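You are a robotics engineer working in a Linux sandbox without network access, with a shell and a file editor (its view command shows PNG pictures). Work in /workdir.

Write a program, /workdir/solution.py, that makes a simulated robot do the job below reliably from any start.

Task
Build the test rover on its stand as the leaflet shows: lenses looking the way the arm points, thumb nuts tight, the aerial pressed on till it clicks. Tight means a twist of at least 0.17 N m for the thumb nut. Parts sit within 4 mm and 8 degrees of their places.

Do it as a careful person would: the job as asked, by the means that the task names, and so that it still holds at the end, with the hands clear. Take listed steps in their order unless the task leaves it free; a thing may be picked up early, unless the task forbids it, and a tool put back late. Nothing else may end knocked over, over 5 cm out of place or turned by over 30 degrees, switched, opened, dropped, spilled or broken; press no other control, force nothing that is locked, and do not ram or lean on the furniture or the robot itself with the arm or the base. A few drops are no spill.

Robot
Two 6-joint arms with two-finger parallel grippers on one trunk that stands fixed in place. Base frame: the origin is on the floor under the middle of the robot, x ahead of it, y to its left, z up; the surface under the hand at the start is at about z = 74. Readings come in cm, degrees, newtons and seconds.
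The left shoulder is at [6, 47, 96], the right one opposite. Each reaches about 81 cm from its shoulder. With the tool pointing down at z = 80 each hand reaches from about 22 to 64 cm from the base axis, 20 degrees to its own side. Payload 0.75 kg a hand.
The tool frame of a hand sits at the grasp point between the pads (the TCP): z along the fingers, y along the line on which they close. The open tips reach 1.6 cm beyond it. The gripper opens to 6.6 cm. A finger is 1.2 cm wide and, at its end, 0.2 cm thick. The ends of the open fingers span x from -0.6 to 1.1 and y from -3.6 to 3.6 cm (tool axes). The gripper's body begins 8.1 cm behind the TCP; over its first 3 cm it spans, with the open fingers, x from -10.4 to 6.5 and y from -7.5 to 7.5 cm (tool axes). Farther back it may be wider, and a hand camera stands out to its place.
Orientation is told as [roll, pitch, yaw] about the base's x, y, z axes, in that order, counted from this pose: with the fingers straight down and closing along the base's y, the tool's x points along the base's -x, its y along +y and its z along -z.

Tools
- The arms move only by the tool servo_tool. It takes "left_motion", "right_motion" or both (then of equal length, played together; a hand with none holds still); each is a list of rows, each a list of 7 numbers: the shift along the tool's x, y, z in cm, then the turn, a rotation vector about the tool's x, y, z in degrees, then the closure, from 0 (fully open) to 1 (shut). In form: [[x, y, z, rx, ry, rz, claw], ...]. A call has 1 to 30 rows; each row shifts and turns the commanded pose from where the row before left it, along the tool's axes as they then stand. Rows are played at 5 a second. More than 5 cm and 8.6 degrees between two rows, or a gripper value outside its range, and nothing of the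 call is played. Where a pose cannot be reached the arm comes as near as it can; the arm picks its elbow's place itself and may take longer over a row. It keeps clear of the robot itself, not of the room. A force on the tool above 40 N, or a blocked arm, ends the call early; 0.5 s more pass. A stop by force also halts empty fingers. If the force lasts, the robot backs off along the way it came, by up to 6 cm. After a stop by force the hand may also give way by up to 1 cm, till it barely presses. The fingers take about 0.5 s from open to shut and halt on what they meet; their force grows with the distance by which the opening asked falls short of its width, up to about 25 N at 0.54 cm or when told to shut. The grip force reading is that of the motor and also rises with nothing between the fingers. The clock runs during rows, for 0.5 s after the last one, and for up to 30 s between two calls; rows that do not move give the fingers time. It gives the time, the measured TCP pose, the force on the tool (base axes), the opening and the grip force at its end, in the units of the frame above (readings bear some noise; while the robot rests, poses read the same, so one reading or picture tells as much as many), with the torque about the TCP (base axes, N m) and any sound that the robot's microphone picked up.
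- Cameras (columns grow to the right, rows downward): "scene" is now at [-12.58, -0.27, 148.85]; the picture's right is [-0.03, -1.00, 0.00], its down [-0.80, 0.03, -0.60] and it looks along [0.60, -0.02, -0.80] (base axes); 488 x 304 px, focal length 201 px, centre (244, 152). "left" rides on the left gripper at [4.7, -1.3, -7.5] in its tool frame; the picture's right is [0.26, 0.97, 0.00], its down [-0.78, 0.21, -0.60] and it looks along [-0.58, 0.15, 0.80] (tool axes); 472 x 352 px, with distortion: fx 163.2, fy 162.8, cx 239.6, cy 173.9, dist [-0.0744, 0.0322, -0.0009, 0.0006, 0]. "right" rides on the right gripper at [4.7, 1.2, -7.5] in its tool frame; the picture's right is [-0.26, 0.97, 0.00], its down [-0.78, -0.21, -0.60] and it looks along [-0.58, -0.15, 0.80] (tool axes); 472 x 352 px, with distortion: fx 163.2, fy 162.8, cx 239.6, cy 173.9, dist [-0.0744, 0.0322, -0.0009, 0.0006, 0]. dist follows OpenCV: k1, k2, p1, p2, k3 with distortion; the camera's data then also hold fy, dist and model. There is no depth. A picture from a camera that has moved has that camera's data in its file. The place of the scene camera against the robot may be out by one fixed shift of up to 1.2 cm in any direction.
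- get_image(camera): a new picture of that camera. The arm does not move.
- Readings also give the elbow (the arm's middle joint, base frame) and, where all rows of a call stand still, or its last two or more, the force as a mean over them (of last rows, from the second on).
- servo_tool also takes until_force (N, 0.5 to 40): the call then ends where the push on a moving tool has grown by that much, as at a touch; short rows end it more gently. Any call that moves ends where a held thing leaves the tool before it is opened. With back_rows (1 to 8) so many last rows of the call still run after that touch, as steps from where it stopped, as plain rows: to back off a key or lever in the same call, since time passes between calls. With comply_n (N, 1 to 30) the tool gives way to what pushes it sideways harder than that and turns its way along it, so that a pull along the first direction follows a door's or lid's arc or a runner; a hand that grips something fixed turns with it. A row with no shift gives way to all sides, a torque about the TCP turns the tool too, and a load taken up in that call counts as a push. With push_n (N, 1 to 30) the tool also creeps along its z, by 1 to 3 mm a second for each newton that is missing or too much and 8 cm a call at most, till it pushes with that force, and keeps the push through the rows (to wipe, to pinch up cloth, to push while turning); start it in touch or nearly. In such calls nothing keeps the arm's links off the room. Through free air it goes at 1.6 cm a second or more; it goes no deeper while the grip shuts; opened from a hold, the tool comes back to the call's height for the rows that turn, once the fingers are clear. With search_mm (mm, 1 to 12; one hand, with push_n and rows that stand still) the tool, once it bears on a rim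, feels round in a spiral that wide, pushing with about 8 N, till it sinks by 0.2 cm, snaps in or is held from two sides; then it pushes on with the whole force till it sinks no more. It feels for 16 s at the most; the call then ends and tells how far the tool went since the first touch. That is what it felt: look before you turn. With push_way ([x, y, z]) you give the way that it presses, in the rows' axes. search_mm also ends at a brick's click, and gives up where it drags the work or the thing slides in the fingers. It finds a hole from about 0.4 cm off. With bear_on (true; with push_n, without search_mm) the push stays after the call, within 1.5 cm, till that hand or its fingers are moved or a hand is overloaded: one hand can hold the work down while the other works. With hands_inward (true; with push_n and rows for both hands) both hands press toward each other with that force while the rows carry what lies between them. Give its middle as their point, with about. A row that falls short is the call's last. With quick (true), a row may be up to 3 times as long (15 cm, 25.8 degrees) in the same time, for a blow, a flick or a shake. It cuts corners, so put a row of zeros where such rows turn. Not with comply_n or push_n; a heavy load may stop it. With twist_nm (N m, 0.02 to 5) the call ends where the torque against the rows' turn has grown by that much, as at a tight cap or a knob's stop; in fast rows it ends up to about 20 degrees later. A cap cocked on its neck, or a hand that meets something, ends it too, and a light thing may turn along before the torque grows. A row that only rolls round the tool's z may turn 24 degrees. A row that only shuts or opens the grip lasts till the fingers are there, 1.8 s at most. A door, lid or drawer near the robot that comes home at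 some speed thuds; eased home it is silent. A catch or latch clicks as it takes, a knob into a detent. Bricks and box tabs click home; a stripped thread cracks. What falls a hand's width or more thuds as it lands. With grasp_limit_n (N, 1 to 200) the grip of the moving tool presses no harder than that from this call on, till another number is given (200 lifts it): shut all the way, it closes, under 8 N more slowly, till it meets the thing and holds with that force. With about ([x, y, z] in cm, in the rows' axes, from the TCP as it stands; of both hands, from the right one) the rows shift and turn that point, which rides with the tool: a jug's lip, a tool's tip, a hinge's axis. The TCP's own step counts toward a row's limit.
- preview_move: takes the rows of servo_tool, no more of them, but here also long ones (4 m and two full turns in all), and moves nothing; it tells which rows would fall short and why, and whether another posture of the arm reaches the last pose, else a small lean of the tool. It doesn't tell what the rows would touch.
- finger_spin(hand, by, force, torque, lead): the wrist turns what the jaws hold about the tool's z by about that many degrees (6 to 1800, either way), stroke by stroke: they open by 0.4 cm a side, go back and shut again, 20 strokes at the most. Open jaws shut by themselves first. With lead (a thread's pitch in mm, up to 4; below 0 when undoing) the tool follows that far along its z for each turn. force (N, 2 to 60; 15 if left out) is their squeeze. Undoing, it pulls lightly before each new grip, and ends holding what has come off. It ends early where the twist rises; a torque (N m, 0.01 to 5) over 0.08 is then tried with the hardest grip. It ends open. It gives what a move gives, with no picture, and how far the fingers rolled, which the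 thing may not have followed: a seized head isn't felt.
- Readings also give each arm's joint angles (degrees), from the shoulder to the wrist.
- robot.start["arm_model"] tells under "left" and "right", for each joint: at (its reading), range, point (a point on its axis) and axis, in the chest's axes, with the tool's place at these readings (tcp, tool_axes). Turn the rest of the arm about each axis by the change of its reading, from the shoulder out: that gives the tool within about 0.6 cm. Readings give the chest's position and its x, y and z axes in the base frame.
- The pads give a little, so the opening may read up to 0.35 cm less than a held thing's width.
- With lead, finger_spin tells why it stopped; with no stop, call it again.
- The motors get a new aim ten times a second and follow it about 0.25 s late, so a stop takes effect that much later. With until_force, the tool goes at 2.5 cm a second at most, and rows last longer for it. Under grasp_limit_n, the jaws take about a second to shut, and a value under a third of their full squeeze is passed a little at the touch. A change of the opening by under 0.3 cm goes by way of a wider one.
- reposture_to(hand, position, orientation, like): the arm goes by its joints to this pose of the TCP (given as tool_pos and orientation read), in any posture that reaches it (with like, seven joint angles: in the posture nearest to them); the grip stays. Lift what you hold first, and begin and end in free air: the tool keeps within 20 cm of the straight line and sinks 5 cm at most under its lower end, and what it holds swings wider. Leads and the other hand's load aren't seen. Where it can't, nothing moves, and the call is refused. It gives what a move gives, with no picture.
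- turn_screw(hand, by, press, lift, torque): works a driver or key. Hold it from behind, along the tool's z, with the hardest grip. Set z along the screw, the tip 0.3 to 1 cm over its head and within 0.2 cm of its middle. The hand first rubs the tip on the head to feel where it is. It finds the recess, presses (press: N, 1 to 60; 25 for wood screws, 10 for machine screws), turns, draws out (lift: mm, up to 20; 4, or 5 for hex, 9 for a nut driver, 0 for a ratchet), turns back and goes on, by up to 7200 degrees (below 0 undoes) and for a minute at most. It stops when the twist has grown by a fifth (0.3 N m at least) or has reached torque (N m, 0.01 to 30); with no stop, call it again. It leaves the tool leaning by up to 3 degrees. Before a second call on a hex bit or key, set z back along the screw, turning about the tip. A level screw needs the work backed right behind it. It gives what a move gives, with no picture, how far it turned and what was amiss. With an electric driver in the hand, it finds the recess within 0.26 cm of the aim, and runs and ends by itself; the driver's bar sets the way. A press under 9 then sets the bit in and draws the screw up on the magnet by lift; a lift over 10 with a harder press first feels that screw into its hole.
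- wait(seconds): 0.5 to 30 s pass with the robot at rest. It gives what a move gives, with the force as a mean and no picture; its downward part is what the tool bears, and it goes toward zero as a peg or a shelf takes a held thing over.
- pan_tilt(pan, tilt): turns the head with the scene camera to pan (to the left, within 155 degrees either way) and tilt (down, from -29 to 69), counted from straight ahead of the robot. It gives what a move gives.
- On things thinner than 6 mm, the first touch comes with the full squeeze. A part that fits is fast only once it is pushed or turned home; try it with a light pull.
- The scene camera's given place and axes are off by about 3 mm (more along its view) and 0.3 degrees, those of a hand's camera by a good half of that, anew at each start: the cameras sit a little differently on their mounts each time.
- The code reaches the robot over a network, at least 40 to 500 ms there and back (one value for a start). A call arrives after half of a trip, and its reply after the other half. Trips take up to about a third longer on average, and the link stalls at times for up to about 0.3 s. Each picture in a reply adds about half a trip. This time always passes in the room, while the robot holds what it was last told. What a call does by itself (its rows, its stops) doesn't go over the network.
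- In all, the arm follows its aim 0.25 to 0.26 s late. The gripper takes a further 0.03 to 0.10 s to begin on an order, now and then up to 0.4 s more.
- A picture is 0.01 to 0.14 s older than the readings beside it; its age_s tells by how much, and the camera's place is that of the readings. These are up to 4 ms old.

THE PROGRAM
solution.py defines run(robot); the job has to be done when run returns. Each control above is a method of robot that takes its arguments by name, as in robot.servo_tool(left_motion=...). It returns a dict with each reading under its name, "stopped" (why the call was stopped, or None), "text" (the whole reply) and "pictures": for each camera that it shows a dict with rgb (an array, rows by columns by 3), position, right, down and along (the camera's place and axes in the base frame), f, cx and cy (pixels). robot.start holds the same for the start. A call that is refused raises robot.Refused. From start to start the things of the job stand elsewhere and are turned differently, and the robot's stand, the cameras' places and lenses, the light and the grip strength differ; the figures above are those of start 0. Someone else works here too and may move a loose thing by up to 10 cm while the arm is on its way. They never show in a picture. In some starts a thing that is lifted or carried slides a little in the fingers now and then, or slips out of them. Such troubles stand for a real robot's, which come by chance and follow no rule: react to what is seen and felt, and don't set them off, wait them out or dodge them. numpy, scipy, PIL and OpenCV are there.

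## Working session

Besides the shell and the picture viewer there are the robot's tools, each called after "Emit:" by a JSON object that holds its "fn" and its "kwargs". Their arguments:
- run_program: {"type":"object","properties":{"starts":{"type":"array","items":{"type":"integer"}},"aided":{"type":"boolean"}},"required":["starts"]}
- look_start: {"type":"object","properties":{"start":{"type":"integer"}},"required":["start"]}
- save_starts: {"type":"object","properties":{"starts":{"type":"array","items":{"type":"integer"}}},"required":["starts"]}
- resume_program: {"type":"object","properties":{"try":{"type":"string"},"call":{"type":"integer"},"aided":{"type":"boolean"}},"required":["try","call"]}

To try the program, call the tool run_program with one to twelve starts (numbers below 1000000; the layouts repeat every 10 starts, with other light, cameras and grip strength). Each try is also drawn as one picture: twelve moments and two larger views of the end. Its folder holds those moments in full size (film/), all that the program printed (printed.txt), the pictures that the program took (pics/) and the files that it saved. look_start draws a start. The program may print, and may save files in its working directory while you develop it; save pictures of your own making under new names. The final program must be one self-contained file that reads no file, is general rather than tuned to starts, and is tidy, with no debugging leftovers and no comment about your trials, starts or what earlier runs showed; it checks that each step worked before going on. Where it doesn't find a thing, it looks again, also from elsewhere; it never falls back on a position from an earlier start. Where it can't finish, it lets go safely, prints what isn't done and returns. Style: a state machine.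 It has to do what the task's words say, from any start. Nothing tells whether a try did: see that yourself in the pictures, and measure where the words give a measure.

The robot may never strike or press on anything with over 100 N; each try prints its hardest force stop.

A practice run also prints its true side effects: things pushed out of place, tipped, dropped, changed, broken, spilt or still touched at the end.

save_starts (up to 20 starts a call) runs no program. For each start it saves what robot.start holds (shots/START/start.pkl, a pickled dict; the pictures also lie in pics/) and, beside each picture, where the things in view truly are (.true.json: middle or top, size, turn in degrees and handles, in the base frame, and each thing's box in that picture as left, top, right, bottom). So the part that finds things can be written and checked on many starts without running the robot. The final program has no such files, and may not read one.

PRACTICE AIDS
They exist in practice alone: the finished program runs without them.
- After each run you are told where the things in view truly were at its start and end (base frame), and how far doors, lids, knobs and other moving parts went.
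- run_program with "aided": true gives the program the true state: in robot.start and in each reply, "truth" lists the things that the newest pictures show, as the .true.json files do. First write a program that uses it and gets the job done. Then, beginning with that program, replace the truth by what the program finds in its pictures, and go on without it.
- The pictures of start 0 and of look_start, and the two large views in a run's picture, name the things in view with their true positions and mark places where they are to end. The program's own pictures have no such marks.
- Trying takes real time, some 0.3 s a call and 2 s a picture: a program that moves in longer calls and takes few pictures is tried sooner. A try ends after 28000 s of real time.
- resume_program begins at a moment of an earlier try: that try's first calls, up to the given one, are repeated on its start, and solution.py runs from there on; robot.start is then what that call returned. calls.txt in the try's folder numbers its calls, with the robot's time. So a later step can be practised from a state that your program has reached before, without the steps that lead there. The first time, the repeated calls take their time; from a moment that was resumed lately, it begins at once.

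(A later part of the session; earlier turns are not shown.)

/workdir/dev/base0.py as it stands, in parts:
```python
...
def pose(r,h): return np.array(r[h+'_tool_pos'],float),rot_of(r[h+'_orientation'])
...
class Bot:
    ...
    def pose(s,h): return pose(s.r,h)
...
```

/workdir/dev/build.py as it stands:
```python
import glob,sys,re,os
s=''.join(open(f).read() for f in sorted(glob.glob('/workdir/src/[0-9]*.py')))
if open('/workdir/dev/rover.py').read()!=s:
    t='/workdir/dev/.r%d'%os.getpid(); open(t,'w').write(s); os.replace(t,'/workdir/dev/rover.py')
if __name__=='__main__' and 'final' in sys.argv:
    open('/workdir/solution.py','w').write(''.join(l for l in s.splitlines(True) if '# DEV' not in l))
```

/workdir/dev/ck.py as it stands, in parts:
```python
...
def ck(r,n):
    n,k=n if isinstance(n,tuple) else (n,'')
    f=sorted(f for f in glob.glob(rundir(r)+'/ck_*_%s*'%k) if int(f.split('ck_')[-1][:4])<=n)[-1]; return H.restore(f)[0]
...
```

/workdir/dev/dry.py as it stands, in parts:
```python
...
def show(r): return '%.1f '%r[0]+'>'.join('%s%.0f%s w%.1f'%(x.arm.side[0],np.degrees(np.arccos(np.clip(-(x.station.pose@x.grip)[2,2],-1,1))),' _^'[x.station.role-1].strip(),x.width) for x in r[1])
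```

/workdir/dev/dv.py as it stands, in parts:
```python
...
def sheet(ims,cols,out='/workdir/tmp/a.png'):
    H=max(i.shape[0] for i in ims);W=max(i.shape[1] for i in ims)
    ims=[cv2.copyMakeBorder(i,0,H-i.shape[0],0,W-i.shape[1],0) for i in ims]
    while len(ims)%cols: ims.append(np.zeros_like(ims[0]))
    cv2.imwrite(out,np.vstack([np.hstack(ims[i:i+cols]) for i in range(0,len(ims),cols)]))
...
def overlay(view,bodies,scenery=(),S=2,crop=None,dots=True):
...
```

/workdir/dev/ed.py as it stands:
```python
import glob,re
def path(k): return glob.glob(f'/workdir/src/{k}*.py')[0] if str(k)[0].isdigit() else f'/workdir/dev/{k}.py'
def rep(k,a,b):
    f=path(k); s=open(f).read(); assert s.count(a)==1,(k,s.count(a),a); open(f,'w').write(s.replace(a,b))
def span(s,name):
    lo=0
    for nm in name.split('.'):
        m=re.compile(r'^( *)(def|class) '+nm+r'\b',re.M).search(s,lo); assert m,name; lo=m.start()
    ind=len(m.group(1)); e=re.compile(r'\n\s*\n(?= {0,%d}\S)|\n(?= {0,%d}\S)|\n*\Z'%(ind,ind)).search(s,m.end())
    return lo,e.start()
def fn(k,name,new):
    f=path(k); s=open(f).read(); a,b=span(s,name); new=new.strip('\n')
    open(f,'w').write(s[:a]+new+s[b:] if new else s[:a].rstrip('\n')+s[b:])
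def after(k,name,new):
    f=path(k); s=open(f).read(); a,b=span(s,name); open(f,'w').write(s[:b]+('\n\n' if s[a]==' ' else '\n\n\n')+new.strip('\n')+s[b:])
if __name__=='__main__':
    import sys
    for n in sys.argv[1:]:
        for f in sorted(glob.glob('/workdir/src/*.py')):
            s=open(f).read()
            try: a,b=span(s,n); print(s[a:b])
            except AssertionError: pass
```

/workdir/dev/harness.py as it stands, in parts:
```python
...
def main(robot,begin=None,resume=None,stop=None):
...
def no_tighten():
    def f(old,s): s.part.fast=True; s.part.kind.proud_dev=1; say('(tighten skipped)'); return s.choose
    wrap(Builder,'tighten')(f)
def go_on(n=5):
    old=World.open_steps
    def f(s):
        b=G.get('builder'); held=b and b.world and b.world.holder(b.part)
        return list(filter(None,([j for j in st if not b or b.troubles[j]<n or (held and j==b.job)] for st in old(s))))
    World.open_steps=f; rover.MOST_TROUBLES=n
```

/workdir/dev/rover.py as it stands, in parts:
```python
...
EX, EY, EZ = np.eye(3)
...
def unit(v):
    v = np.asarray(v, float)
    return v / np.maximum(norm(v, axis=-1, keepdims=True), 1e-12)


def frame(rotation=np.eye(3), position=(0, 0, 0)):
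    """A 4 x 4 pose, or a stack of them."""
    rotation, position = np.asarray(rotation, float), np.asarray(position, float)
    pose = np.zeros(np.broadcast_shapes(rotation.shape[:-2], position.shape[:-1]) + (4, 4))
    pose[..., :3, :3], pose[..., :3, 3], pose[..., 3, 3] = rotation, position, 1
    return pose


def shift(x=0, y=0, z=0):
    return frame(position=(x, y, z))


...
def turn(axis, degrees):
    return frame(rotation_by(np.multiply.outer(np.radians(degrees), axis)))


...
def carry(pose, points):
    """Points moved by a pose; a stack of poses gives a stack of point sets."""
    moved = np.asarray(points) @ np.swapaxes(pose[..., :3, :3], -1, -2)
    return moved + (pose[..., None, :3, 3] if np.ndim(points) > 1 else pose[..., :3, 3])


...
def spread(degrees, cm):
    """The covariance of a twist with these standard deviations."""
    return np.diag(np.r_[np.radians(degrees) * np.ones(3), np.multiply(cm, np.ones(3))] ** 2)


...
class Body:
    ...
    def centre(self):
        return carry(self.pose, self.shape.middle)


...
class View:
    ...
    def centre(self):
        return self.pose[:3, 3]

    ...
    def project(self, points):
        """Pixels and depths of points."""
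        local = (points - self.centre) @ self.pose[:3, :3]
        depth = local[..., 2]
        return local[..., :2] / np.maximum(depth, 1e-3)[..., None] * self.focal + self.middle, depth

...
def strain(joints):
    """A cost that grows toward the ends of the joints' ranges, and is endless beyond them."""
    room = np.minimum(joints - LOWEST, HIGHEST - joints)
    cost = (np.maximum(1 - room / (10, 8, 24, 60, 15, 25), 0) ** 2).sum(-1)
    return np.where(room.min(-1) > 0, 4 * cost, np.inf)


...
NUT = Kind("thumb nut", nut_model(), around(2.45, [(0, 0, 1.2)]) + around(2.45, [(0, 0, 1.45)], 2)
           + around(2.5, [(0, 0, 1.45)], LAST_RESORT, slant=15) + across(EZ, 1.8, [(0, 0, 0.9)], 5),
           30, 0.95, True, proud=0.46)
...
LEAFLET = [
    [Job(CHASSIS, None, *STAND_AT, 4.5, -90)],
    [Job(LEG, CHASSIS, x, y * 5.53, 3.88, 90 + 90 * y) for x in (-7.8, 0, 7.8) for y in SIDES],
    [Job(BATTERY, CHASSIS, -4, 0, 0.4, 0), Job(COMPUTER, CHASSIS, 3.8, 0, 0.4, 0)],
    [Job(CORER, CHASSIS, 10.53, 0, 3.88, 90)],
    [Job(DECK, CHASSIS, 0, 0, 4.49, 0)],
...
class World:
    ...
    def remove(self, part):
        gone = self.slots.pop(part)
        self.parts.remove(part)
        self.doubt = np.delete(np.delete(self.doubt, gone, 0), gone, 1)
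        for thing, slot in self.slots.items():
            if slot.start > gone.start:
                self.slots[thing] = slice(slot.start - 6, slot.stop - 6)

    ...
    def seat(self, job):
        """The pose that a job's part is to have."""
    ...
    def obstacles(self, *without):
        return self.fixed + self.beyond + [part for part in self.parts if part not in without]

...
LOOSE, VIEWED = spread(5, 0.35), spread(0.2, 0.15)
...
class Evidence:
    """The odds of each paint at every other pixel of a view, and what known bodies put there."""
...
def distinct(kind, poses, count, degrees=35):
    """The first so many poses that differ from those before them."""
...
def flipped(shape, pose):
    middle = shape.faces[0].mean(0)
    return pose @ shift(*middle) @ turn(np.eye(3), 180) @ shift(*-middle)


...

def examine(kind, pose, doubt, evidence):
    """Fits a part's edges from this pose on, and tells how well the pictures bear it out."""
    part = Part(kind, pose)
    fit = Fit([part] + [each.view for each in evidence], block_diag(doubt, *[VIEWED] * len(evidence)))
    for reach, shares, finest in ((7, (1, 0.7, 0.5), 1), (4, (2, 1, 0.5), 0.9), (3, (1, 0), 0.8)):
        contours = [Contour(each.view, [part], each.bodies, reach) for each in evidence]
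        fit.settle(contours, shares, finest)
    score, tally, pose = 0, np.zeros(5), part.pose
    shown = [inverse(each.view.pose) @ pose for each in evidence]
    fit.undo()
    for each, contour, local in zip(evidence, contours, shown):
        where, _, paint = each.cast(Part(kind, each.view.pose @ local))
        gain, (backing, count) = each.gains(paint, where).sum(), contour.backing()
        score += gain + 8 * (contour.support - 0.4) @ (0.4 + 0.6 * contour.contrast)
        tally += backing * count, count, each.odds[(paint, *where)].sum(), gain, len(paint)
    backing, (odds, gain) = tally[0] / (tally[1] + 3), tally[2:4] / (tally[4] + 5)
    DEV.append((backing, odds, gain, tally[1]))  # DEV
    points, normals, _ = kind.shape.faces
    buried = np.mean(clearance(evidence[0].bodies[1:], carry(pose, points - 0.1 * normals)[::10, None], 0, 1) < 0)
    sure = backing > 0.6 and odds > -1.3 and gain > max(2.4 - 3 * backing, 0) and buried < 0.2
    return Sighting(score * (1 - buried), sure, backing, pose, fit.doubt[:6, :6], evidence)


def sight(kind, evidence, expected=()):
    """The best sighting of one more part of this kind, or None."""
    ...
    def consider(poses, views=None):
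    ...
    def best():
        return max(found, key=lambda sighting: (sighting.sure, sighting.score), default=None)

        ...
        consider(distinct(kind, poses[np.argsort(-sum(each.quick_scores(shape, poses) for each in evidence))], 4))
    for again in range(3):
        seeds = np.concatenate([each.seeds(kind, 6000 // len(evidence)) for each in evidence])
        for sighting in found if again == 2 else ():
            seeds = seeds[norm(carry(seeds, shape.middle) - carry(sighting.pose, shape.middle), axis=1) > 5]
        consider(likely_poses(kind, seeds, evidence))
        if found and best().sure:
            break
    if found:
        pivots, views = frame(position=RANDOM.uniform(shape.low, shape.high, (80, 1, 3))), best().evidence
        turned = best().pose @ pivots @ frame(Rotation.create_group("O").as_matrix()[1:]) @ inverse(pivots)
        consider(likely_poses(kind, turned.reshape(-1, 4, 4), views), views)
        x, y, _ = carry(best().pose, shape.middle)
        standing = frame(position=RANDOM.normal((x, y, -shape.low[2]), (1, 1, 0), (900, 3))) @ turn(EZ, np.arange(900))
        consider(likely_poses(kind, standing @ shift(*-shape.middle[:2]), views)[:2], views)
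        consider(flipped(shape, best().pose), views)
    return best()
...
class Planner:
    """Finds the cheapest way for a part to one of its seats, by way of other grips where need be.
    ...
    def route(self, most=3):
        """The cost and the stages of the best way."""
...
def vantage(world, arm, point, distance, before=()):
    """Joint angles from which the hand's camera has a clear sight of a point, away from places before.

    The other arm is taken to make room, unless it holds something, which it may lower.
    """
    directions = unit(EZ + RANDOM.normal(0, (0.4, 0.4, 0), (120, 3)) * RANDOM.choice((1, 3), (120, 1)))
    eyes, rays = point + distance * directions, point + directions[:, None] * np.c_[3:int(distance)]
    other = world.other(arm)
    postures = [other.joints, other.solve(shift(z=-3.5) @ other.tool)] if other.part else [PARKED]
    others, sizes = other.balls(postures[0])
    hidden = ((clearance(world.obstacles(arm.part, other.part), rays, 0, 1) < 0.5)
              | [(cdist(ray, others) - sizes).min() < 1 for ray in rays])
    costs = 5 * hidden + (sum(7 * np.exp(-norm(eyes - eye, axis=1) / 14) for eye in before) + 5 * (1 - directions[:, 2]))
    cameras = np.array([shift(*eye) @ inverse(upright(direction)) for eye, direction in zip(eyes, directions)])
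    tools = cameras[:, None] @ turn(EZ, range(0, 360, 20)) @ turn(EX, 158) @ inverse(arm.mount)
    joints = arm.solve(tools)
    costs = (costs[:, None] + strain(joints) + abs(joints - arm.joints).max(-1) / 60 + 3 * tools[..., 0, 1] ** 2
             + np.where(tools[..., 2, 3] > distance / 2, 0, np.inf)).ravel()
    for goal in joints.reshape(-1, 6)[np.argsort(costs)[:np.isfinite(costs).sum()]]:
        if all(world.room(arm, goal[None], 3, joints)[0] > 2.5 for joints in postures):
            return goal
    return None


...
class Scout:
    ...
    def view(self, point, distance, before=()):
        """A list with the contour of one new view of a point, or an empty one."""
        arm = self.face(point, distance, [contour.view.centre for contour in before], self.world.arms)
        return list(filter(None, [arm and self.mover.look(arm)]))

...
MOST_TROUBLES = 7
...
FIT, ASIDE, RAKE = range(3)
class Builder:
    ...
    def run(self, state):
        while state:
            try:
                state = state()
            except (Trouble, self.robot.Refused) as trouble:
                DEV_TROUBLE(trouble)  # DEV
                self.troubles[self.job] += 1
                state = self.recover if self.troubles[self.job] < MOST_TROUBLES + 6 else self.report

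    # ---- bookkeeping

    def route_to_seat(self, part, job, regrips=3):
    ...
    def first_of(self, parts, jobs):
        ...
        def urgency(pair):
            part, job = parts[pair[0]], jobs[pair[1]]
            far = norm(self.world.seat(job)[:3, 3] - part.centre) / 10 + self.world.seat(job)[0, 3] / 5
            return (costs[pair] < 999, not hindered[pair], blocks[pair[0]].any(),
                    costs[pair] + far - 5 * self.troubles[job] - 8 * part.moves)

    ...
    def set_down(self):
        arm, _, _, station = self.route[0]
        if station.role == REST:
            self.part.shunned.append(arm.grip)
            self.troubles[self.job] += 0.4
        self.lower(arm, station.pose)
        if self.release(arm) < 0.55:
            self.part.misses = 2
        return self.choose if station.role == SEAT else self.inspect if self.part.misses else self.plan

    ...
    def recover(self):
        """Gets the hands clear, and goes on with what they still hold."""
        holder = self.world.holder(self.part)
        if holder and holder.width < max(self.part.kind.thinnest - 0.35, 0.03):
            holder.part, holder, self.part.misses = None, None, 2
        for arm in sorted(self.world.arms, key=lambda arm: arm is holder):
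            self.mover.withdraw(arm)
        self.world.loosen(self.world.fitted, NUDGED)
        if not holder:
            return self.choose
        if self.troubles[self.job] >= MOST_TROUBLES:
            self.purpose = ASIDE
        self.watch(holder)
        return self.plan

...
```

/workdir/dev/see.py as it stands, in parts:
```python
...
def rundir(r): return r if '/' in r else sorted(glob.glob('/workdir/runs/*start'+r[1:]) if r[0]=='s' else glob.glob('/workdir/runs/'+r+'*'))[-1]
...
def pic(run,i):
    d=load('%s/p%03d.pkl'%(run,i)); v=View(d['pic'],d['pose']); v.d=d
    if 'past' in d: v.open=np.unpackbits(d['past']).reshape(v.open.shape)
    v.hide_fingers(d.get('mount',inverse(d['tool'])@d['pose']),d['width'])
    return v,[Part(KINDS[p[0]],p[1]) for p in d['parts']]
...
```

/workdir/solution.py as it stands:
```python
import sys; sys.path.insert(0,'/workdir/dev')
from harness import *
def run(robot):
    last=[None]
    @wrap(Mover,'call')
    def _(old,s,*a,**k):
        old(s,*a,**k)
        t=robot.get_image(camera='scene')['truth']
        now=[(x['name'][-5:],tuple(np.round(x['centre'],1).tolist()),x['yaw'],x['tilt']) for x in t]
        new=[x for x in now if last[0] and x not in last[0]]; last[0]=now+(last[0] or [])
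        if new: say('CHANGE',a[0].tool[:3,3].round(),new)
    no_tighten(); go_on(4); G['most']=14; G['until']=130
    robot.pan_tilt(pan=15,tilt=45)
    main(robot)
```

View /workdir/tmp/a.png

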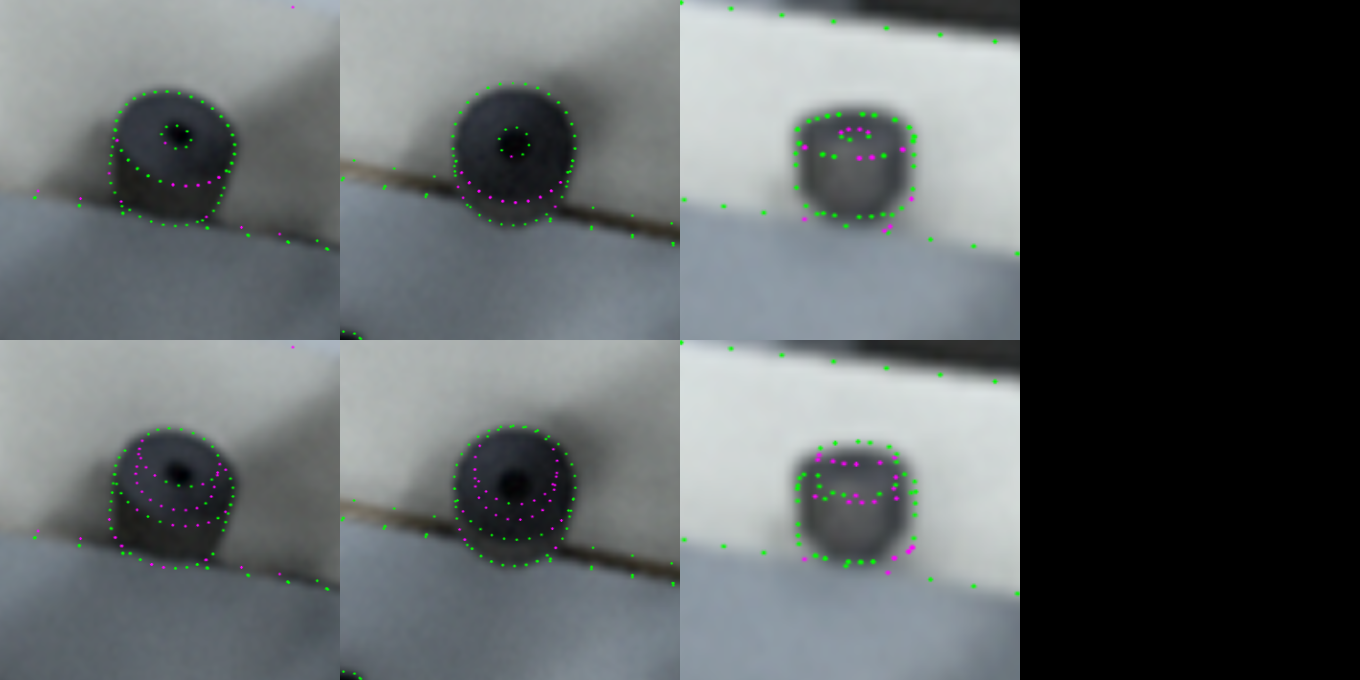

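```bash
cd /workdir/dev; sed -n 1,95p ../src/65_find.py; grep -n "SLATE" ../src/*.py | cut -c1-160
```

```text
# ---------------------------------------------------------------- finding things

# For each paint, as logarithms against the mat: brightness, red less green, yellow less blue;
# then the scatter of the brightness, and that of the colour along and across its own hue.
TINTS = np.array([
    (0, 0.1, 0.2, 1.5, 1, 1), (-0.05, 0, 0, 0.3, 0.025, 0.02), (0.42, 0.05, 0.11, 0.2, 0.025, 0.025),
    (0.4, 0.07, 0.13, 0.4, 0.04, 0.025), (0.4, 0.06, 0.09, 0.45, 0.035, 0.025), (-1, 0.06, 0.09, 0.6, 0.045, 0.03),
    (0.15, 0.25, 1.1, 0.5, 0.5, 0.06), (0.2, 0.21, 1.1, 0.5, 0.35, 0.06), (0, 0.58, 1, 0.6, 0.45, 0.12),
    (-0.5, 1.15, 0.7, 0.45, 0.35, 0.1), (-0.35, -0.7, 0.28, 0.45, 0.32, 0.07), (-0.1, -0.3, -0.6, 0.4, 0.3, 0.06),
    (-0.25, -0.1, -0.5, 0.5, 0.38, 0.05), (-0.1, 0.11, 0.21, 0.4, 0.15, 0.04), (-0.35, 0.065, 0.1, 0.2, 0.03, 0.025)])
GREY = np.array([0.055, 0.1])
LOOSE, VIEWED = spread(5, 0.35), spread(0.2, 0.15)
Sighting = namedtuple("Sighting", "score sure backing pose doubt evidence")


def find_bench(picture, bodies):
    """The pose of the robot's base on the bench, from the yellow stand in the scene camera's picture."""
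    camera = camera_pose(picture)
    view, found = View(picture, camera), []
    _, red, yellow = np.moveaxis(view.tones, -1, 0)
    _, _, stats, middles = cv2.connectedComponentsWithStats(np.uint8((yellow > 0.2) & (abs(red) < 0.4 * yellow)))
    for ray in view.rays(middles[1 + np.argsort(-stats[1:, 4])[:4]]):
        stand = camera[:3, 3] + ray * (MAT_HEIGHT + 4 - camera[2, 3]) / ray[2]
        for _ in range(3):
            view.pose = shift(*STAND_AT, 4) @ shift(*-stand) @ camera
            Fit([view], spread((0.3, 0.3, 2), (2, 3, 1))).run(Contour(view, bodies, (), 1, 6))
            contour = Fit([view], spread((0.1, 0.1, 1), 1)).run(Contour(view, bodies, (), 1, 6))
            found.append((contour.backing()[0] + contour.backing(bodies[1])[0], camera @ inverse(view.pose)))
        backing, bench = max(found, key=lambda pair: pair[0])
        if backing > 1.1:
            return inverse(frame((upright(bench[:3, 2]) @ bench)[:3, :3], bench[:3, 3]))
    return None


class Evidence:
    """The odds of each paint at every other pixel of a view, and what known bodies put there."""

    def __init__(self, view, bodies):
        self.view, self.bodies = view, []
        self.rays = view.rays(np.moveaxis(np.mgrid[:view.size[1]:2, :view.size[0]:2][::-1], 0, -1) + 0.5)
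        self.depth = np.where(view.open[::2, ::2], np.inf, 0)
        self.paint = np.full(self.depth.shape, UNKNOWN)
        for body in bodies:
            self.cover(body)
        light = np.log(cv2.resize(np.float32(view.rgb), self.depth.shape[::-1], interpolation=cv2.INTER_AREA) + 10)
        tint, plain = light @ MIX.T, np.isin(self.paint, (MAT, TABLE, WHITE))
        tint -= np.median(np.vstack([tint[0, :1], tint[plain] - TINTS[self.paint[plain], :3]]), axis=0)
        odds = []
        for mean, scatter in TINTS.reshape(-1, 2, 3):
            a, b = unit(mean[1:] - GREY)
            off = (tint - np.float32(mean)) @ np.float32(np.array([EX, (0, a, -b), (0, b, a)]) / scatter)
            odds.append((1 + (off * off).sum(-1) / 7) ** -5 / np.float32(scatter.prod()))
        self.odds = np.log(odds / np.max(odds, axis=0) + 0.03)
        self.odds[UNKNOWN] = -0.7

    def cast(self, body):
        """The pixels at which a body would show, with its depths and paints there."""
        sight = body.centre - self.view.centre
        room = sight @ sight - body.shape.radius ** 2
        rows, columns = np.nonzero((self.rays @ sight > np.sqrt(abs(room))) | (room < 0))
        scene = Scene([body], self.view.centre)
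        depth, met = scene.cast(self.rays[rows, columns])
        front = depth < self.depth[rows, columns]
        return (rows[front], columns[front]), depth[front], scene.paint[met[front]]

    def cover(self, body):
        where, depth, paint = self.cast(body)
        self.depth[where], self.paint[where] = depth, paint
        self.bodies.append(body)

    def gains(self, paint, where):
        return self.odds[(paint, *where)] - self.odds[(self.paint[where], *where)]

    def quick_scores(self, shape, poses):
        """How much better each pose of a shape explains the colours, less what spills over its outline."""
        directions, points, paints, areas = shape.sights
        local = np.float32(inverse(self.view.pose) @ poses)
        sight = np.einsum("ni,nij->nj", carry(local, shape.middle), local[:, :3, :3])
        nearest = (sight @ directions.T).argmin(1)
        x, y, z = (local[:, :3, :3] @ points[nearest] + local[:, :3, 3:]).swapaxes(0, 1)
        where = tuple(np.clip((v / np.maximum(z, 0.1) * self.view.focal + middle + 0.5) / 2, 0, size - 1).astype(int)
                      for v, middle, size in zip((y, x), self.view.middle[::-1].tolist(), self.depth.shape))
        gains = self.gains(paints[nearest], where) * (np.sqrt(x * x + y * y + z * z) < self.depth[where] + 0.3)
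        return (gains[:, :60].mean(1) - 0.8 * np.maximum(gains[:, 60:], 0).mean(1)) * areas[nearest]

    def seeds(self, kind, count):
        """Poses in which a part would show its paints at pixels that nothing explains yet."""
        shape, pixels = kind.shape, tuple(np.indices(self.depth.shape))
        points, _, paints = shape.faces
        own, ground = np.unique(paints), self.view.centre[:2] - self.rays[..., :2] * (self.view.centre[2] - 2) / self.rays[..., 2:]
        near = (ground > TABLE_SPAN[0]).all(-1) & (ground < TABLE_SPAN[1]).all(-1) & (self.rays[..., 2] < -0.3)
        odd = np.array([cv2.erode(np.uint8(near & (self.depth > 0) & (self.gains(paint, pixels) > 0.6)), np.ones((2, 2)))
                        for paint in own])
../src/20_shapes.py:5: BROWN, SLATE) = range(15)
../src/30_models.py:98:    return (rod(BLACK, 1.22, (0.6, 1.78)) + rod(SLATE, 1.21, (1.7, 1.79)) + rod(BLACK, 0.8, (0, 0.6))
```

```bash
cd /workdir/dev; cat > /tmp/e.py <<'E'
from ed import *
rep('65','''        self.odds[UNKNOWN] = -0.7
''','''        self.odds[UNKNOWN] = -0.7
        # Slate is what black looks like where it faces the light.
        self.odds[SLATE] = np.maximum(self.odds[SLATE], self.odds[BLACK] - 0.1)
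''')
rep('65','''@ frame(Rotation.create_group("O").as_matrix()[1:])''','''@ frame(Rotation.create_group("I" if kind is NUT else "O").as_matrix()[1:])''')
E
./py /tmp/e.py; ./py build.py; cat > t4.py <<'E'
from ck import *
for run,n,ids in (('028_start102',362,(112,113,114)),('028_start102',362,(112,113)),('028_start103',627,(201,202,203))):
  b=ck(run,n-1); w=b.world; nut=[p for p in w.parts if p.kind is NUT and p.centre[0]<-20][0]; w.remove(nut)
  ev=[Evidence(pic(rundir(run),i)[0],w.obstacles()) for i in ids]
  c=nut.centre
  for t,y in [(180,0),(0,0),(50,180),(90,180),(130,0)]*(n<400):
    s=examine(NUT,shift(*c)@turn(EZ,y)@turn(EY,t)@shift(*-NUT.shape.middle),LOOSE,ev); print('  ',t,y,'%.0f %.2f'%(s.score,s.backing),s.sure,s.pose[:3,2],carry(s.pose,NUT.shape.middle))
  for i in range(3):
    t=time.time(); s=sight(NUT,ev,[nut.pose]); print('%.0f %.2f'%(s.score,s.backing),s.pose[:3,2],carry(s.pose,NUT.shape.middle),'%.1f'%(time.time()-t), 'flip',[int(examine(NUT,p,LOOSE,ev).score) for p in flipped(NUT.shape,s.pose)])
E
./py t4.py
```

```text
   180 0 1136 0.89 True [-0.07 -0.07 -0.99] [-23.23  20.13   0.25]
   0 0 1187 0.79 True [-0.06  0.03  1.  ] [-23.21  20.12  -0.19]
   50 180 1263 0.84 True [-0.76 -0.01  0.65] [-23.04  20.13  -0.25]
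   90 180 979 0.71 True [-1.    0.03 -0.05] [-23.03  20.13  -0.09]
   130 0 1167 0.85 True [ 0.8   0.02 -0.6 ] [-23.38  20.14  -0.04]
1229 0.78 [-0. -0.  1.] [-23.27  20.13  -0.12] 2.5 flip [1135, 1139, 1152]
1237 0.78 [-0. -0.  1.] [-23.27  20.1   -0.12] 2.3 flip [1145, 1134, 1153]
1239 0.77 [-0. -0.  1.] [-23.26  20.12  -0.12] 2.3 flip [1134, 1127, 1175]
   180 0 975 0.90 True [-0.04 -0.02 -1.  ] [-23.23  20.15   0.31]
   0 0 994 0.78 True [-0.04 -0.    1.  ] [-23.26  20.13  -0.1 ]
   50 180 1074 0.84 True [-0.77 -0.02  0.64] [-23.    20.17  -0.21]
   90 180 790 0.65 True [-1.    0.01 -0.06] [-23.02  20.16  -0.08]
   130 0 1012 0.87 True [ 0.8   0.03 -0.6 ] [-23.37  20.16   0.  ]
1058 0.79 [-0. -0.  1.] [-23.29  20.11  -0.1 ] 1.6 flip [975, 972, 989]
1067 0.78 [-0. -0.  1.] [-23.3   20.11  -0.1 ] 1.7 flip [979, 979, 1000]
1056 0.79 [-0. -0.  1.] [-23.31  20.11  -0.1 ] 2.5 flip [983, 985, 1004]
1547 0.77 [ 0. -0.  1.] [-24.46   7.72  -0.11] 2.2 flip [1333, 1330, 1484]
1555 0.76 [ 0. -0.  1.] [-24.41   7.73  -0.12] 2.1 flip [1322, 1322, 1480]
1550 0.76 [ 0. -0.  1.] [-24.43   7.73  -0.11] 2.2 flip [1333, 1325, 1456]
```

```bash
cd /workdir/dev; cat > t4.py <<'E'
from ck import *
def holes(v,pose):
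    out=[]
    for z,s in((1.8,1),(0,-1)):
        pts=carry(pose,np.r_[[(0,0,z)],turn(EZ,range(0,360,45))[:,:3,0]*.58+(0,0,z)]); f=s*unit(v.centre-pts[0])@pose[:3,2]
        px=np.float32(v.project(pts)[0])[None]; t=cv2.remap(v.tones,px,None,cv2.INTER_LINEAR)[0,:,0]
        if f>.3: out.append('%s%.1f:%.0f'%('TB'[s<0],f,1000*(np.sort(t[1:])[2]-t[0])))
    return ' '.join(out) or '-'
ims=[]
for run,n,ids,at in (('028_start102',362,(112,113,114),-23),('028_start103',627,(201,202,203),-24),('028_start103',92,None,10.7),('028_start102',141,None,9.7)):
  b=ck(run,n-1); w=b.world; nut=min((p for p in w.parts if p.kind is NUT),key=lambda p:abs(p.centre[0]-at)); w.remove(nut)
  ids=ids or (H.G['pic']+1,H.G['pic']+2)
  if n==141: nut.pose=shift(9.8,-16.7); ck(run,n); ids=(H.G['pic']-1,H.G['pic'])
  ev=[Evidence(pic(rundir(run),i)[0],w.obstacles()) for i in ids]
  c=nut.centre; res=[]
  for R in Rotation.create_group('I').as_matrix()[::2]:
    s=examine(NUT,shift(*c)@frame(R)@shift(*-NUT.shape.middle),spread(12,.35),ev); s=examine(NUT,s.pose,LOOSE,ev)
    if all(s.pose[:3,2]@r[0].pose[:3,2]<.9 or s.score>r[0].score for r in res): res=[r for r in res if s.pose[:3,2]@r[0].pose[:3,2]<.9]+[(s,DEV[-1])]
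  print(run,ids)
  for s,d in sorted(res,key=lambda r:-r[0].score)[:5]: print('  %.0f'%s.score,np.array(d),s.pose[:3,2],[holes(e.view,s.pose) for e in ev])
  if n==627: ims=[overlay(e.view,w.fixed,S=5,crop=(c,3,340),dots=False) for e in ev]
sheet(ims,3)
E
./py t4.py
```

```text
028_start102 (112, 113, 114)
  1283 [  0.86  -0.74   2.56 171.09] [-0.75 -0.    0.66] ['T0.7:112', 'T0.9:57', 'T0.4:-13']
  1194 [  0.89  -0.73   2.53 114.17] [-0.11 -0.16 -0.98] ['B0.9:-10', 'B0.8:5', 'B1.0:-78']
  1181 [  0.78  -0.77   2.5  166.51] [-0.26 -0.    0.96] ['T1.0:-5', 'T1.0:7', 'T0.8:-31']
  1143 [  0.79  -0.71   2.58 115.17] [ 0.28 -0.79 -0.55] ['B0.4:21', 'B0.6:4', 'B0.6:31']
  1130 [  0.82  -0.69   2.65 113.9 ] [ 0.08  0.88 -0.46] ['B0.5:-16', 'B0.4:30', '-']
028_start103 (201, 202, 203)
  1518 [  0.93  -0.74   2.57 150.23] [-1.    0.05  0.03] ['-', 'B0.3:47', 'T0.5:76']
  1496 [  0.78  -0.53   2.61 185.7 ] [0.14 0.03 0.99] ['T1.0:-121', 'T0.9:-113', 'T0.7:-161']
  1430 [  0.73  -0.57   2.58 184.31] [ 0.39 -0.52  0.76] ['T0.8:-97', 'T0.8:57', 'T0.5:-100']
  1421 [  0.75  -0.59   2.46 186.79] [-0.49 -0.3   0.82] ['T0.7:-1', 'T0.4:-89', 'T1.0:-42']
  1412 [  0.76  -0.59   2.55 191.53] [0.5  0.36 0.78] ['T0.8:-103', 'T1.0:59', 'T0.3:-64']
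028_start103 (34, 35)
  1219 [  0.95  -0.15   2.54 130.94] [0.04 0.04 1.  ] ['T0.9:400', 'T0.7:265']
  1028 [  0.83  -0.3    2.36 116.97] [-0.4  -0.2   0.89] ['T1.0:172', 'T0.9:127']
  756 [  0.74  -0.91   1.78 117.71] [-0.38 -0.84  0.39] ['T0.7:-54', 'T0.4:-32']
  705 [  0.72  -1.01   1.66 113.5 ] [-0.74 -0.65  0.17] ['T0.5:-124', 'T0.5:-212']
  686 [  0.69  -0.92   1.84 108.63] [ 0.33 -0.74  0.58] ['T0.6:-11', '-']
028_start102 (51, 52)
  1077 [  0.89  -0.18   2.61 111.19] [-0.03 -0.    1.  ] ['T0.9:292', 'T0.8:331']
  644 [  0.66  -0.96   1.78 110.35] [ 0.1  -0.78  0.61] ['T0.5:-1', 'T0.6:-19']
  601 [  0.59  -0.94   1.86 118.85] [0.2  0.6  0.78] ['T0.6:-5', 'T0.4:2']
  591 [  0.64  -1.08   1.63 108.45] [-0.81 -0.54  0.23] ['T0.5:-13', 'T0.7:-135']
  510 [ 0.84 -1.59  1.16 89.  ] [-0.05 -0.25 -0.97] ['B0.8:-18', 'B0.7:-17']
```

View /workdir/tmp/a.png

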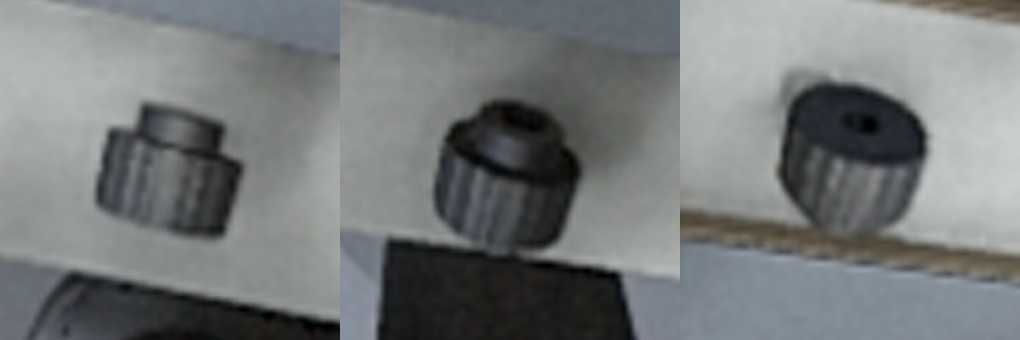

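```bash
cd /workdir/dev; cat > /tmp/e.py <<'E'
from ed import *
rep('65','''Rotation.create_group("I" if kind is NUT else "O")''','''Rotation.create_group("O")''')
rep('65','''def examine(''','''def bore_seen(view, pose):
    """From -1 to 1, how well a dark spot shows where a nut's bore would. Its outline is much alike from all sides."""
    facing = unit(view.centre - pose[:3, 3]) @ pose[:3, 2]
    ring = np.vstack([np.zeros(3), 0.58 * turn(EZ, range(0, 360, 45))[:, :3, 0]]) + 1.8 * (facing > 0) * EZ
    middle, *tones = cv2.remap(view.tones, np.float32([view.project(carry(pose, ring))[0]]), None, cv2.INTER_LINEAR)[0, :, 0]
    return np.clip((sorted(tones)[2] - middle) / 0.05 - 0.4, -1, 1) * np.interp(abs(facing), (0.35, 0.7), (0, 1))


def examine(''')
rep('65','''        score += gain + 8 * (contour.support - 0.4) @ (0.4 + 0.6 * contour.contrast)
''','''        score += gain + 8 * (contour.support - 0.4) @ (0.4 + 0.6 * contour.contrast)
        if kind is NUT:
            score += len(paint) * bore_seen(each.view, each.view.pose @ local)
''')
rep('65','''    if found:
        pivots, views''','''    if found and kind is NUT:
        middle = shift(*carry(best().pose, shape.middle))
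        consider(distinct(kind, middle @ frame(Rotation.create_group("I").as_matrix()) @ shift(*-shape.middle), 30, 25),
                 best().evidence)
        consider([best().pose])
    elif found:
        pivots, views''')
E
./py /tmp/e.py; ./py build.py; cat > t4.py <<'E'
from ck import *
from dry import show
for run,n,ids in (('028_start102',362,(112,113,114)),('028_start102',362,(112,113)),('028_start103',627,(201,202,203)),('028_start103',627,(201,202))):
  b=ck(run,n-1); w=b.world; nut=[p for p in w.parts if p.kind is NUT and p.centre[0]<-20][0]; w.remove(nut)
  ev=[Evidence(pic(rundir(run),i)[0],w.obstacles()) for i in ids]
  for i in range(2):
    t=time.time(); s=sight(NUT,ev,[]); print('%.0f %.2f'%(s.score,s.backing),s.pose[:3,2],carry(s.pose,NUT.shape.middle),'%.1f'%(time.time()-t))
  if len(ids)==3:
    b=ck(run,1100 if n<400 else 627); w=b.world; nut=[p for p in w.parts if p.kind is NUT and p.centre[0]<-20][0]; nut.pose=s.pose
    for j in LEAFLET[5]: print(show(Planner(w,nut,shift(z=.46)@w.seat(j)@NUT.twins).route()))
E
./py t4.py
```

```text
1414 0.81 [-0.7  -0.09  0.71] [-23.06  20.15  -0.28] 3.2
1445 0.85 [-0.75  0.02  0.66] [-23.03  20.1   -0.27] 2.9
4.4 l45 w2.5
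15.1 l18_ w2.5>r45 w2.5
1269 0.86 [-0.78 -0.04  0.62] [-23.02  20.18  -0.09] 2.0
1242 0.84 [-0.76 -0.04  0.65] [-22.99  20.17  -0.28] 1.6
1492 0.92 [-1.    0.05  0.03] [-24.17   7.7    0.04] 3.3
1495 0.93 [-1.    0.06  0.03] [-24.17   7.7    0.05] 3.0
10.5 l83 w2.5
9.8 r82 w2.5
964 0.95 [-1.    0.06  0.03] [-24.21   7.69  -0.01] 2.0
965 0.95 [-1.    0.05  0.02] [-24.25   7.68  -0.08] 1.9
```

```bash
cd /workdir/dev; cat > /tmp/e.py <<'E'
from ed import *
rep('80','''                self.troubles[self.job] += 1
                state = self.recover if self.troubles[self.job] < MOST_TROUBLES + 6 else self.report

    # ---- bookkeeping
''','''                self.troubles[self.task] += 1
                state = self.recover if self.troubles[self.task] < MOST_TROUBLES + 6 else self.report

    # ---- bookkeeping

    @property
    def task(self):
        """What a trouble counts against."""
        return self.part if self.part and self.purpose != FIT else self.job
''')
rep('80','self.troubles[self.job] += 0.4','self.troubles[self.task] += 0.4')
rep('80','''        if self.troubles[self.job] >= MOST_TROUBLES:
            self.purpose''','''        if self.troubles[self.task] >= MOST_TROUBLES:
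            self.purpose''')
rep('80','(costs[pair] < 999, not hindered[pair]','(costs[pair] < 999, -(part.moves // 3), not hindered[pair]')
rep('70','np.where(tools[..., 2, 3] > distance / 2, 0, np.inf)','np.where((tools[..., 2, 3] > distance / 2) & (strain(joints) < 3), 0, np.inf)')
E
./py /tmp/e.py; ./py build.py; cat > ../solution.py <<'E'
import sys; sys.path.insert(0,'/workdir/dev')
from harness import *
def run(robot):
    no_tighten(); go_on(4); G['most']=14; G['until']=1400
    main(robot)
E
```

```text
(no output)
```

Emit:
{"fn": "run_program", "kwargs": {"starts": [100,104,105,106]}}

```text
start 100: the program ran to its end; ended at 1401 s after 765 calls; force stops 0; side effects: rover leg3 is still touched; rover leg3 does not stay where it was left; picture: runs/036_start100/film.png
truly, at the start (base frame, cm): rover chassis middle [41.9, 15.0, 78.1], turned -90.0 degrees; wheel leg middle [66.8, 22.5, 79.9], turned -7.0 degrees; wheel leg middle [56.8, 15.7, 80.4], turned -90.0 degrees; wheel leg middle [50.5, 5.3, 78.9], turned -174.0 degrees; wheel leg middle [53.5, 33.0, 78.8], turned -23.0 degrees; wheel leg middle [63.2, 15.7, 80.4], turned 90.0 degrees; wheel leg middle [63.2, 7.7, 80.4], turned 90.0 degrees; rover battery middle [44.5, -26.9, 76.5], turned -56.0 degrees; rover computer middle [38.3, -52.0, 76.5], turned 82.0 degrees; rover deck middle [60.5, -50.3, 76.3], turned -90.0 degrees; solar wing middle [47.3, -40.8, 76.7], turned -90.0 degrees; solar wing middle [47.3, -55.3, 76.7], turned -90.0 degrees; camera mast middle [39.0, -0.3, 80.8], turned -90.0 degrees; camera head middle [34.1, -10.0, 76.7], turned 167.0 degrees; dish aerial middle [32.3, -20.4, 76.3], turned -112.0 degrees; coring arm middle [35.8, -32.2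, 75.9], turned 116.0 degrees
truly, at the end (base frame, cm): rover chassis middle [55.5, -17.5, 82.6], turned -91.0 degrees; wheel leg middle [67.8, 21.0, 79.9], turned -9.0 degrees; wheel leg middle [47.8, -8.9, 80.5], turned -91.0 degrees; wheel leg middle [47.6, -24.5, 80.5], turned -91.0 degrees; wheel leg middle [47.7, -16.7, 83.3], turned -91.0 degrees; wheel leg middle [63.5, -9.1, 80.5], turned 89.0 degrees; wheel leg middle [63.4, -16.9, 80.5], turned 89.0 degrees; rover battery middle [38.1, -42.3, 76.5], turned -90.0 degrees; rover computer middle [38.3, -52.0, 76.5], turned 82.0 degrees; rover deck middle [60.5, -50.3, 76.3], turned -90.0 degrees; solar wing middle [47.3, -40.8, 76.7], turned -90.0 degrees; solar wing middle [47.3, -55.3, 76.7], turned -90.0 degrees; camera mast middle [39.0, -0.3, 80.8], turned -92.0 degrees; camera head middle [34.1, -10.0, 76.7], turned 167.0 degrees; dish aerial middle [32.3, -20.4, 76.3], turned -112.0 degrees; coring arm middle [35.8, -32.2, 75.9], turned 127.0 degrees

start 104: the program ran to its end; ended at 1401 s after 755 calls; force stops 0; side effects: rover deck is still touched; picture: runs/036_start104/film.png
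truly, at the start (base frame, cm): rover chassis middle [44.9, 9.4, 78.1], turned -85.0 degrees; wheel leg middle [56.8, 13.7, 80.4], turned -90.0 degrees; wheel leg middle [56.8, 5.7, 80.4], turned -90.0 degrees; wheel leg middle [56.8, -2.3, 80.4], turned -90.0 degrees; wheel leg middle [57.2, 22.0, 78.8], turned -93.0 degrees; wheel leg middle [63.2, 5.7, 80.4], turned 90.0 degrees; wheel leg middle [63.2, -2.3, 80.4], turned 90.0 degrees; rover battery middle [36.0, -62.0, 76.5], turned 19.0 degrees; rover computer middle [44.8, -25.7, 76.5], turned 4.0 degrees; rover deck middle [60.5, -60.3, 76.3], turned -90.0 degrees; solar wing middle [46.9, -56.7, 76.4], turned -112.0 degrees; solar wing middle [38.1, -74.3, 75.2], turned -88.0 degrees; camera mast middle [39.0, -10.3, 80.8], turned -90.0 degrees; camera head middle [45.6, -18.5, 76.7], turned 145.0 degrees; dish aerial middle [33.0, -39.2, 76.3], turned -4.0 degrees; coring arm middle [47.2, -38.9, 75.9], turned 153.0 degrees
truly, at the end (base frame, cm): rover chassis middle [55.7, -27.4, 82.6], turned -90.0 degrees; wheel leg middle [63.5, -18.9, 80.5], turned 90.0 degrees; wheel leg middle [47.8, -26.7, 80.5], turned -90.0 degrees; wheel leg middle [47.8, -18.9, 80.5], turned -90.0 degrees; wheel leg middle [47.8, -34.5, 80.5], turned -90.0 degrees; wheel leg middle [63.5, -26.7, 80.5], turned 90.0 degrees; wheel leg middle [63.5, -34.5, 80.5], turned 90.0 degrees; rover battery middle [55.7, -22.7, 81.4], turned -90.0 degrees; rover computer middle [55.7, -30.5, 81.4], turned 90.0 degrees; rover deck middle [60.0, -60.2, 78.6], turned -90.0 degrees; solar wing middle [46.9, -56.7, 76.3], turned -112.0 degrees; solar wing middle [38.1, -74.4, 75.2], turned -87.0 degrees; camera mast middle [39.0, -10.3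, 80.8], turned -90.0 degrees; camera head middle [46.6, -68.1, 76.9], turned 43.0 degrees; dish aerial middle [33.0, -39.2, 76.3], turned -4.0 degrees; coring arm middle [55.7, -40.5, 83.2], turned 0.0 degrees

start 105: the program ran to its end; ended at 1403 s after 1010 calls; force stops 0; side effects: rover arm is still touched; picture: runs/036_start105/film.png
truly, at the start (base frame, cm): rover chassis middle [42.0, 15.0, 78.1], turned -90.0 degrees; wheel leg middle [56.8, 23.7, 80.4], turned -90.0 degrees; wheel leg middle [53.8, 12.6, 80.4], turned 133.0 degrees; wheel leg middle [45.2, -7.2, 79.8], turned -92.0 degrees; wheel leg middle [49.4, 31.5, 78.8], turned 97.0 degrees; wheel leg middle [65.0, 24.2, 80.4], turned -5.0 degrees; wheel leg middle [63.2, 7.7, 80.4], turned 90.0 degrees; rover battery middle [34.8, -60.1, 76.5], turned -112.0 degrees; rover computer middle [56.4, -33.4, 76.5], turned 115.0 degrees; rover deck middle [60.5, -50.3, 76.3], turned -90.0 degrees; solar wing middle [47.3, -40.8, 76.7], turned -90.0 degrees; solar wing middle [46.9, -56.0, 76.7], turned 84.0 degrees; camera mast middle [39.0, -0.3, 80.8], turned -90.0 degrees; camera head middle [36.4, -10.5, 76.7], turned -143.0 degrees; dish aerial middle [44.7, -23.2, 77.3], turned 87.0 degrees; coring arm middle [38.7, -34.9, 75.9], turned -107.0 degrees
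truly, at the end (base frame, cm): rover chassis middle [55.6, -17.5, 82.6], turned -90.0 degrees; wheel leg middle [47.8, -16.8, 80.5], turned -90.0 degrees; wheel leg middle [47.8, -24.6, 80.5], turned -90.0 degrees; wheel leg middle [63.5, -16.9, 80.5], turned 90.0 degrees; wheel leg middle [47.8, -9.0, 80.5], turned -90.0 degrees; wheel leg middle [69.8, 24.3, 79.5], turned -3.0 degrees; wheel leg middle [63.5, -9.1, 80.5], turned 90.0 degrees; rover battery middle [55.7, -12.8, 81.4], turned -90.0 degrees; rover computer middle [55.7, -20.6, 81.4], turned 90.0 degrees; rover deck middle [60.5, -50.3, 76.3], turned -90.0 degrees; solar wing middle [47.3, -40.8, 76.7], turned -90.0 degrees; solar wing middle [47.0, -56.0, 76.7], turned 85.0 degrees; camera mast middle [39.0, -0.3, 80.8], turned -90.0 degrees; camera head middle [36.4, -10.5, 76.7], turned -143.0 degrees; dish aerial middle [39.1, -17.3, 77.3], turned 92.0 degrees; coring arm middle [55.6, -30.6, 89.0], turned 1.0 degrees

start 106: the program ran to its end; ended at 1404 s after 993 calls; force stops 0; side effects: none; picture: runs/036_start106/film.png
truly, at the start (base frame, cm): rover chassis middle [34.5, 33.9, 78.1], turned 73.0 degrees; wheel leg middle [52.1, 47.5, 78.8], turned 10.0 degrees; wheel leg middle [49.1, 37.5, 80.4], turned 109.0 degrees; wheel leg middle [47.5, 13.0, 77.8], turned -99.0 degrees; wheel leg middle [58.2, 38.7, 80.4], turned 90.0 degrees; wheel leg middle [58.2, 30.7, 80.4], turned 90.0 degrees; wheel leg middle [58.2, 22.7, 80.4], turned 90.0 degrees; rover battery middle [51.4, -20.2, 76.5], turned -16.0 degrees; rover computer middle [30.9, -49.4, 76.1], turned -83.0 degrees; rover deck middle [55.5, -35.3, 76.3], turned -90.0 degrees; solar wing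 middle [42.3, -25.8, 76.7], turned -90.0 degrees; solar wing middle [42.3, -40.3, 76.7], turned -90.0 degrees; camera mast middle [34.0, 14.7, 80.8], turned -90.0 degrees; camera head middle [36.8, 9.1, 76.7], turned 119.0 degrees; dish aerial middle [39.7, -15.9, 77.3], turned 177.0 degrees; coring arm middle [29.5, -32.7, 75.9], turned 23.0 degrees
truly, at the end (base frame, cm): rover chassis middle [49.9, -3.4, 82.6], turned -90.0 degrees; wheel leg middle [42.0, -10.5, 80.5], turned -90.0 degrees; wheel leg middle [42.0, -2.7, 80.5], turned -90.0 degrees; wheel leg middle [57.7, -10.5, 80.5], turned 90.0 degrees; wheel leg middle [57.8, -2.7, 80.5], turned 90.0 degrees; wheel leg middle [42.1, 5.1, 80.5], turned -90.0 degrees; wheel leg middle [57.8, 5.1, 80.5], turned 90.0 degrees; rover battery middle [49.9, 1.3, 81.4], turned 90.0 degrees; rover computer middle [49.8, -6.5, 81.4], turned -90.0 degrees; rover deck middle [55.6, -35.2, 76.3], turned -90.0 degrees; solar wing middle [42.4, -25.7, 76.7], turned -90.0 degrees; solar wing middle [42.4, -40.2, 76.7], turned -90.0 degrees; camera mast middle [34.1, 14.8, 80.8], turned -90.0 degrees; camera head middle [33.4, -22.7, 76.7], turned -180.0 degrees; dish aerial middle [39.8, -15.8, 77.3], turned 177.0 degrees; coring arm middle [31.0, -3.8, 77.4], turned -178.0 degrees
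```

```bash
cd /workdir/dev; for s in 100 104 105 106; do echo == $s; ./sm 036s$s 0 9999 REFUSED 3; done
```

```text
== 100
60 REFUSED [-29.01 30.46 83.31 14.68 47.19 138.67] it found no way there; nothing moved
62 REFUSED [-28.81 31.24 83.87 15.3 45.78 138.66] it found no way there; nothing moved
303 in_hand True [-4. 16.6 -1.4 -.01 -.17 -.18] [.43 .41 .71 .7 .63]
304 TROUBLE it has turned in the fingers in ['set_down', 'lower', 'watch']
360 TROUBLE stopped in row 1 (right hand): the held thing left the tool; the commanded pose is now the measured one in ['fit', 'lower', 'travel', 'tra
411 SEATED? chassis [0. -.2 .3 -.01 -.06 .04]
520 SEATED? wheel leg [-.1 1.6 -.5 .04 .06 .04]
622 SEATED? wheel leg [-.4 2. -.6 -.03 .04 .09]
687 SEATED? wheel leg [.4 -1.8 .1 -.02 -.03 -.13]
734 SEATED? wheel leg [.7 -1.6 0. .06 -.06 -.08]
763 END cpu 149
    if G['t']>G.get('until',9999): raise SystemError
                                   ^^^^^^^^^^^^^^^^^
SystemError
== 104
90 in_hand True [-2.7 -16.8 -3.9 .38 -.05 -.37] [.35 .72 .66 .65 .47]
91 TROUBLE it has turned in the fingers in ['set_down', 'lower', 'watch']
250 SEATED? chassis [.1 .2 -0. -.07 -.1 -.01]
315 SEATED? wheel leg [.1 2.2 -.3 .01 -.02 .07]
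425 SEATED? wheel leg [.1 1.4 -.2 .01 .01 .11]
460 SEATED? wheel leg [-.2 2.4 .4 -.04 -.02 .14]
499 SEATED? wheel leg [-.2 -2.5 .1 -.11 -.02 .18]
537 SEATED? wheel leg [.4 -1.8 .6 .01 .04 -.04]
584 SEATED? wheel leg [.7 -1.8 .9 0. .02 -.04]
639 SEATED? battery [1.2 -1.2 .1 .09 .11 0.]
686 SEATED? computer [-.4 -1.4 .2 .05 -.01 .11]
739 SEATED? coring arm [1.7 -2.6 -.4 .21 .06 .05]
755 END cpu 158
    if G['t']>G.get('until',9999): raise SystemError
                                   ^^^^^^^^^^^^^^^^^
SystemError
== 105
51 TROUBLE something is in the way in ['set_down', 'lower', 'approach']
57 TROUBLE something is in the way in ['set_down', 'lower', 'approach']
147 TROUBLE the part is not where it was in ['inspect']
310 SEATED? chassis [0. .1 -.1 -.08 -.1 -.01]
419 SEATED? wheel leg [-1.4 1.3 -.4 0. .05 .09]
532 SEATED? wheel leg [.9 -1.1 .9 -.02 .02 .09]
599 SEATED? wheel leg [.5 2.3 -1.1 .08 0. .09]
661 SEATED? wheel leg [-.1 -2. .7 -.02 .03 .13]
682 TROUBLE something is in the way in ['fit', 'lower', 'approach']
762 SEATED? wheel leg [-.4 -1.7 -.2 .05 -.06 -.06]
762 SEARCH None (7.8, 5.53)
802 TROUBLE the part is not where it was in ['inspect']
802 SEARCH None (7.8, 5.53)
884 SEATED? battery [.3 .2 0. .03 .05 .02]
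931 SEATED? computer [1.6 .1 -0. -.03 .1 .08]
1004 REFUSED [33.1 48.69 61.65 -37.15 82.78 -60.96] it found no way there; nothing moved
1005 TEXT ['right hand out of reach, approached as far as the arm can: row 1 (row 1: the arm would meet the other arm; short by .3 cm and .0 degrees)'
1005 TROUBLE the arm fell short in ['fit', 'lower', 'push_home', 'sink', 'step', 'aim_at', 'send', 'call']
1009 END cpu 186
    if G['t']>G.get('until',9999): raise SystemError
                                   ^^^^^^^^^^^^^^^^^
SystemError
== 106
421 SEATED? chassis [-0. -.3 -0. -.13 .11 .06]
496 SEATED? wheel leg [.1 1.2 -.9 -.03 .07 .09]
538 SEATED? wheel leg [-.6 1.3 .3 .03 -.04 .01]
576 SEATED? wheel leg [.3 1.6 .5 .03 -.02 .03]
621 SEATED? wheel leg [1.1 -1.6 -.5 -.01 -.04 .11]
688 SEATED? wheel leg [-1.2 -2. .3 .03 .01 .04]
735 SEATED? wheel leg [.6 -1.7 -.3 .02 -.08 -.1]
779 SEATED? battery [-.4 -.4 .2 -.03 -.01 .06]
943 SEATED? computer [.7 -.5 -.3 -.05 .07 .04]
993 END cpu 183
    if G['t']>G.get('until',9999): raise SystemError
                                   ^^^^^^^^^^^^^^^^^
SystemError
```

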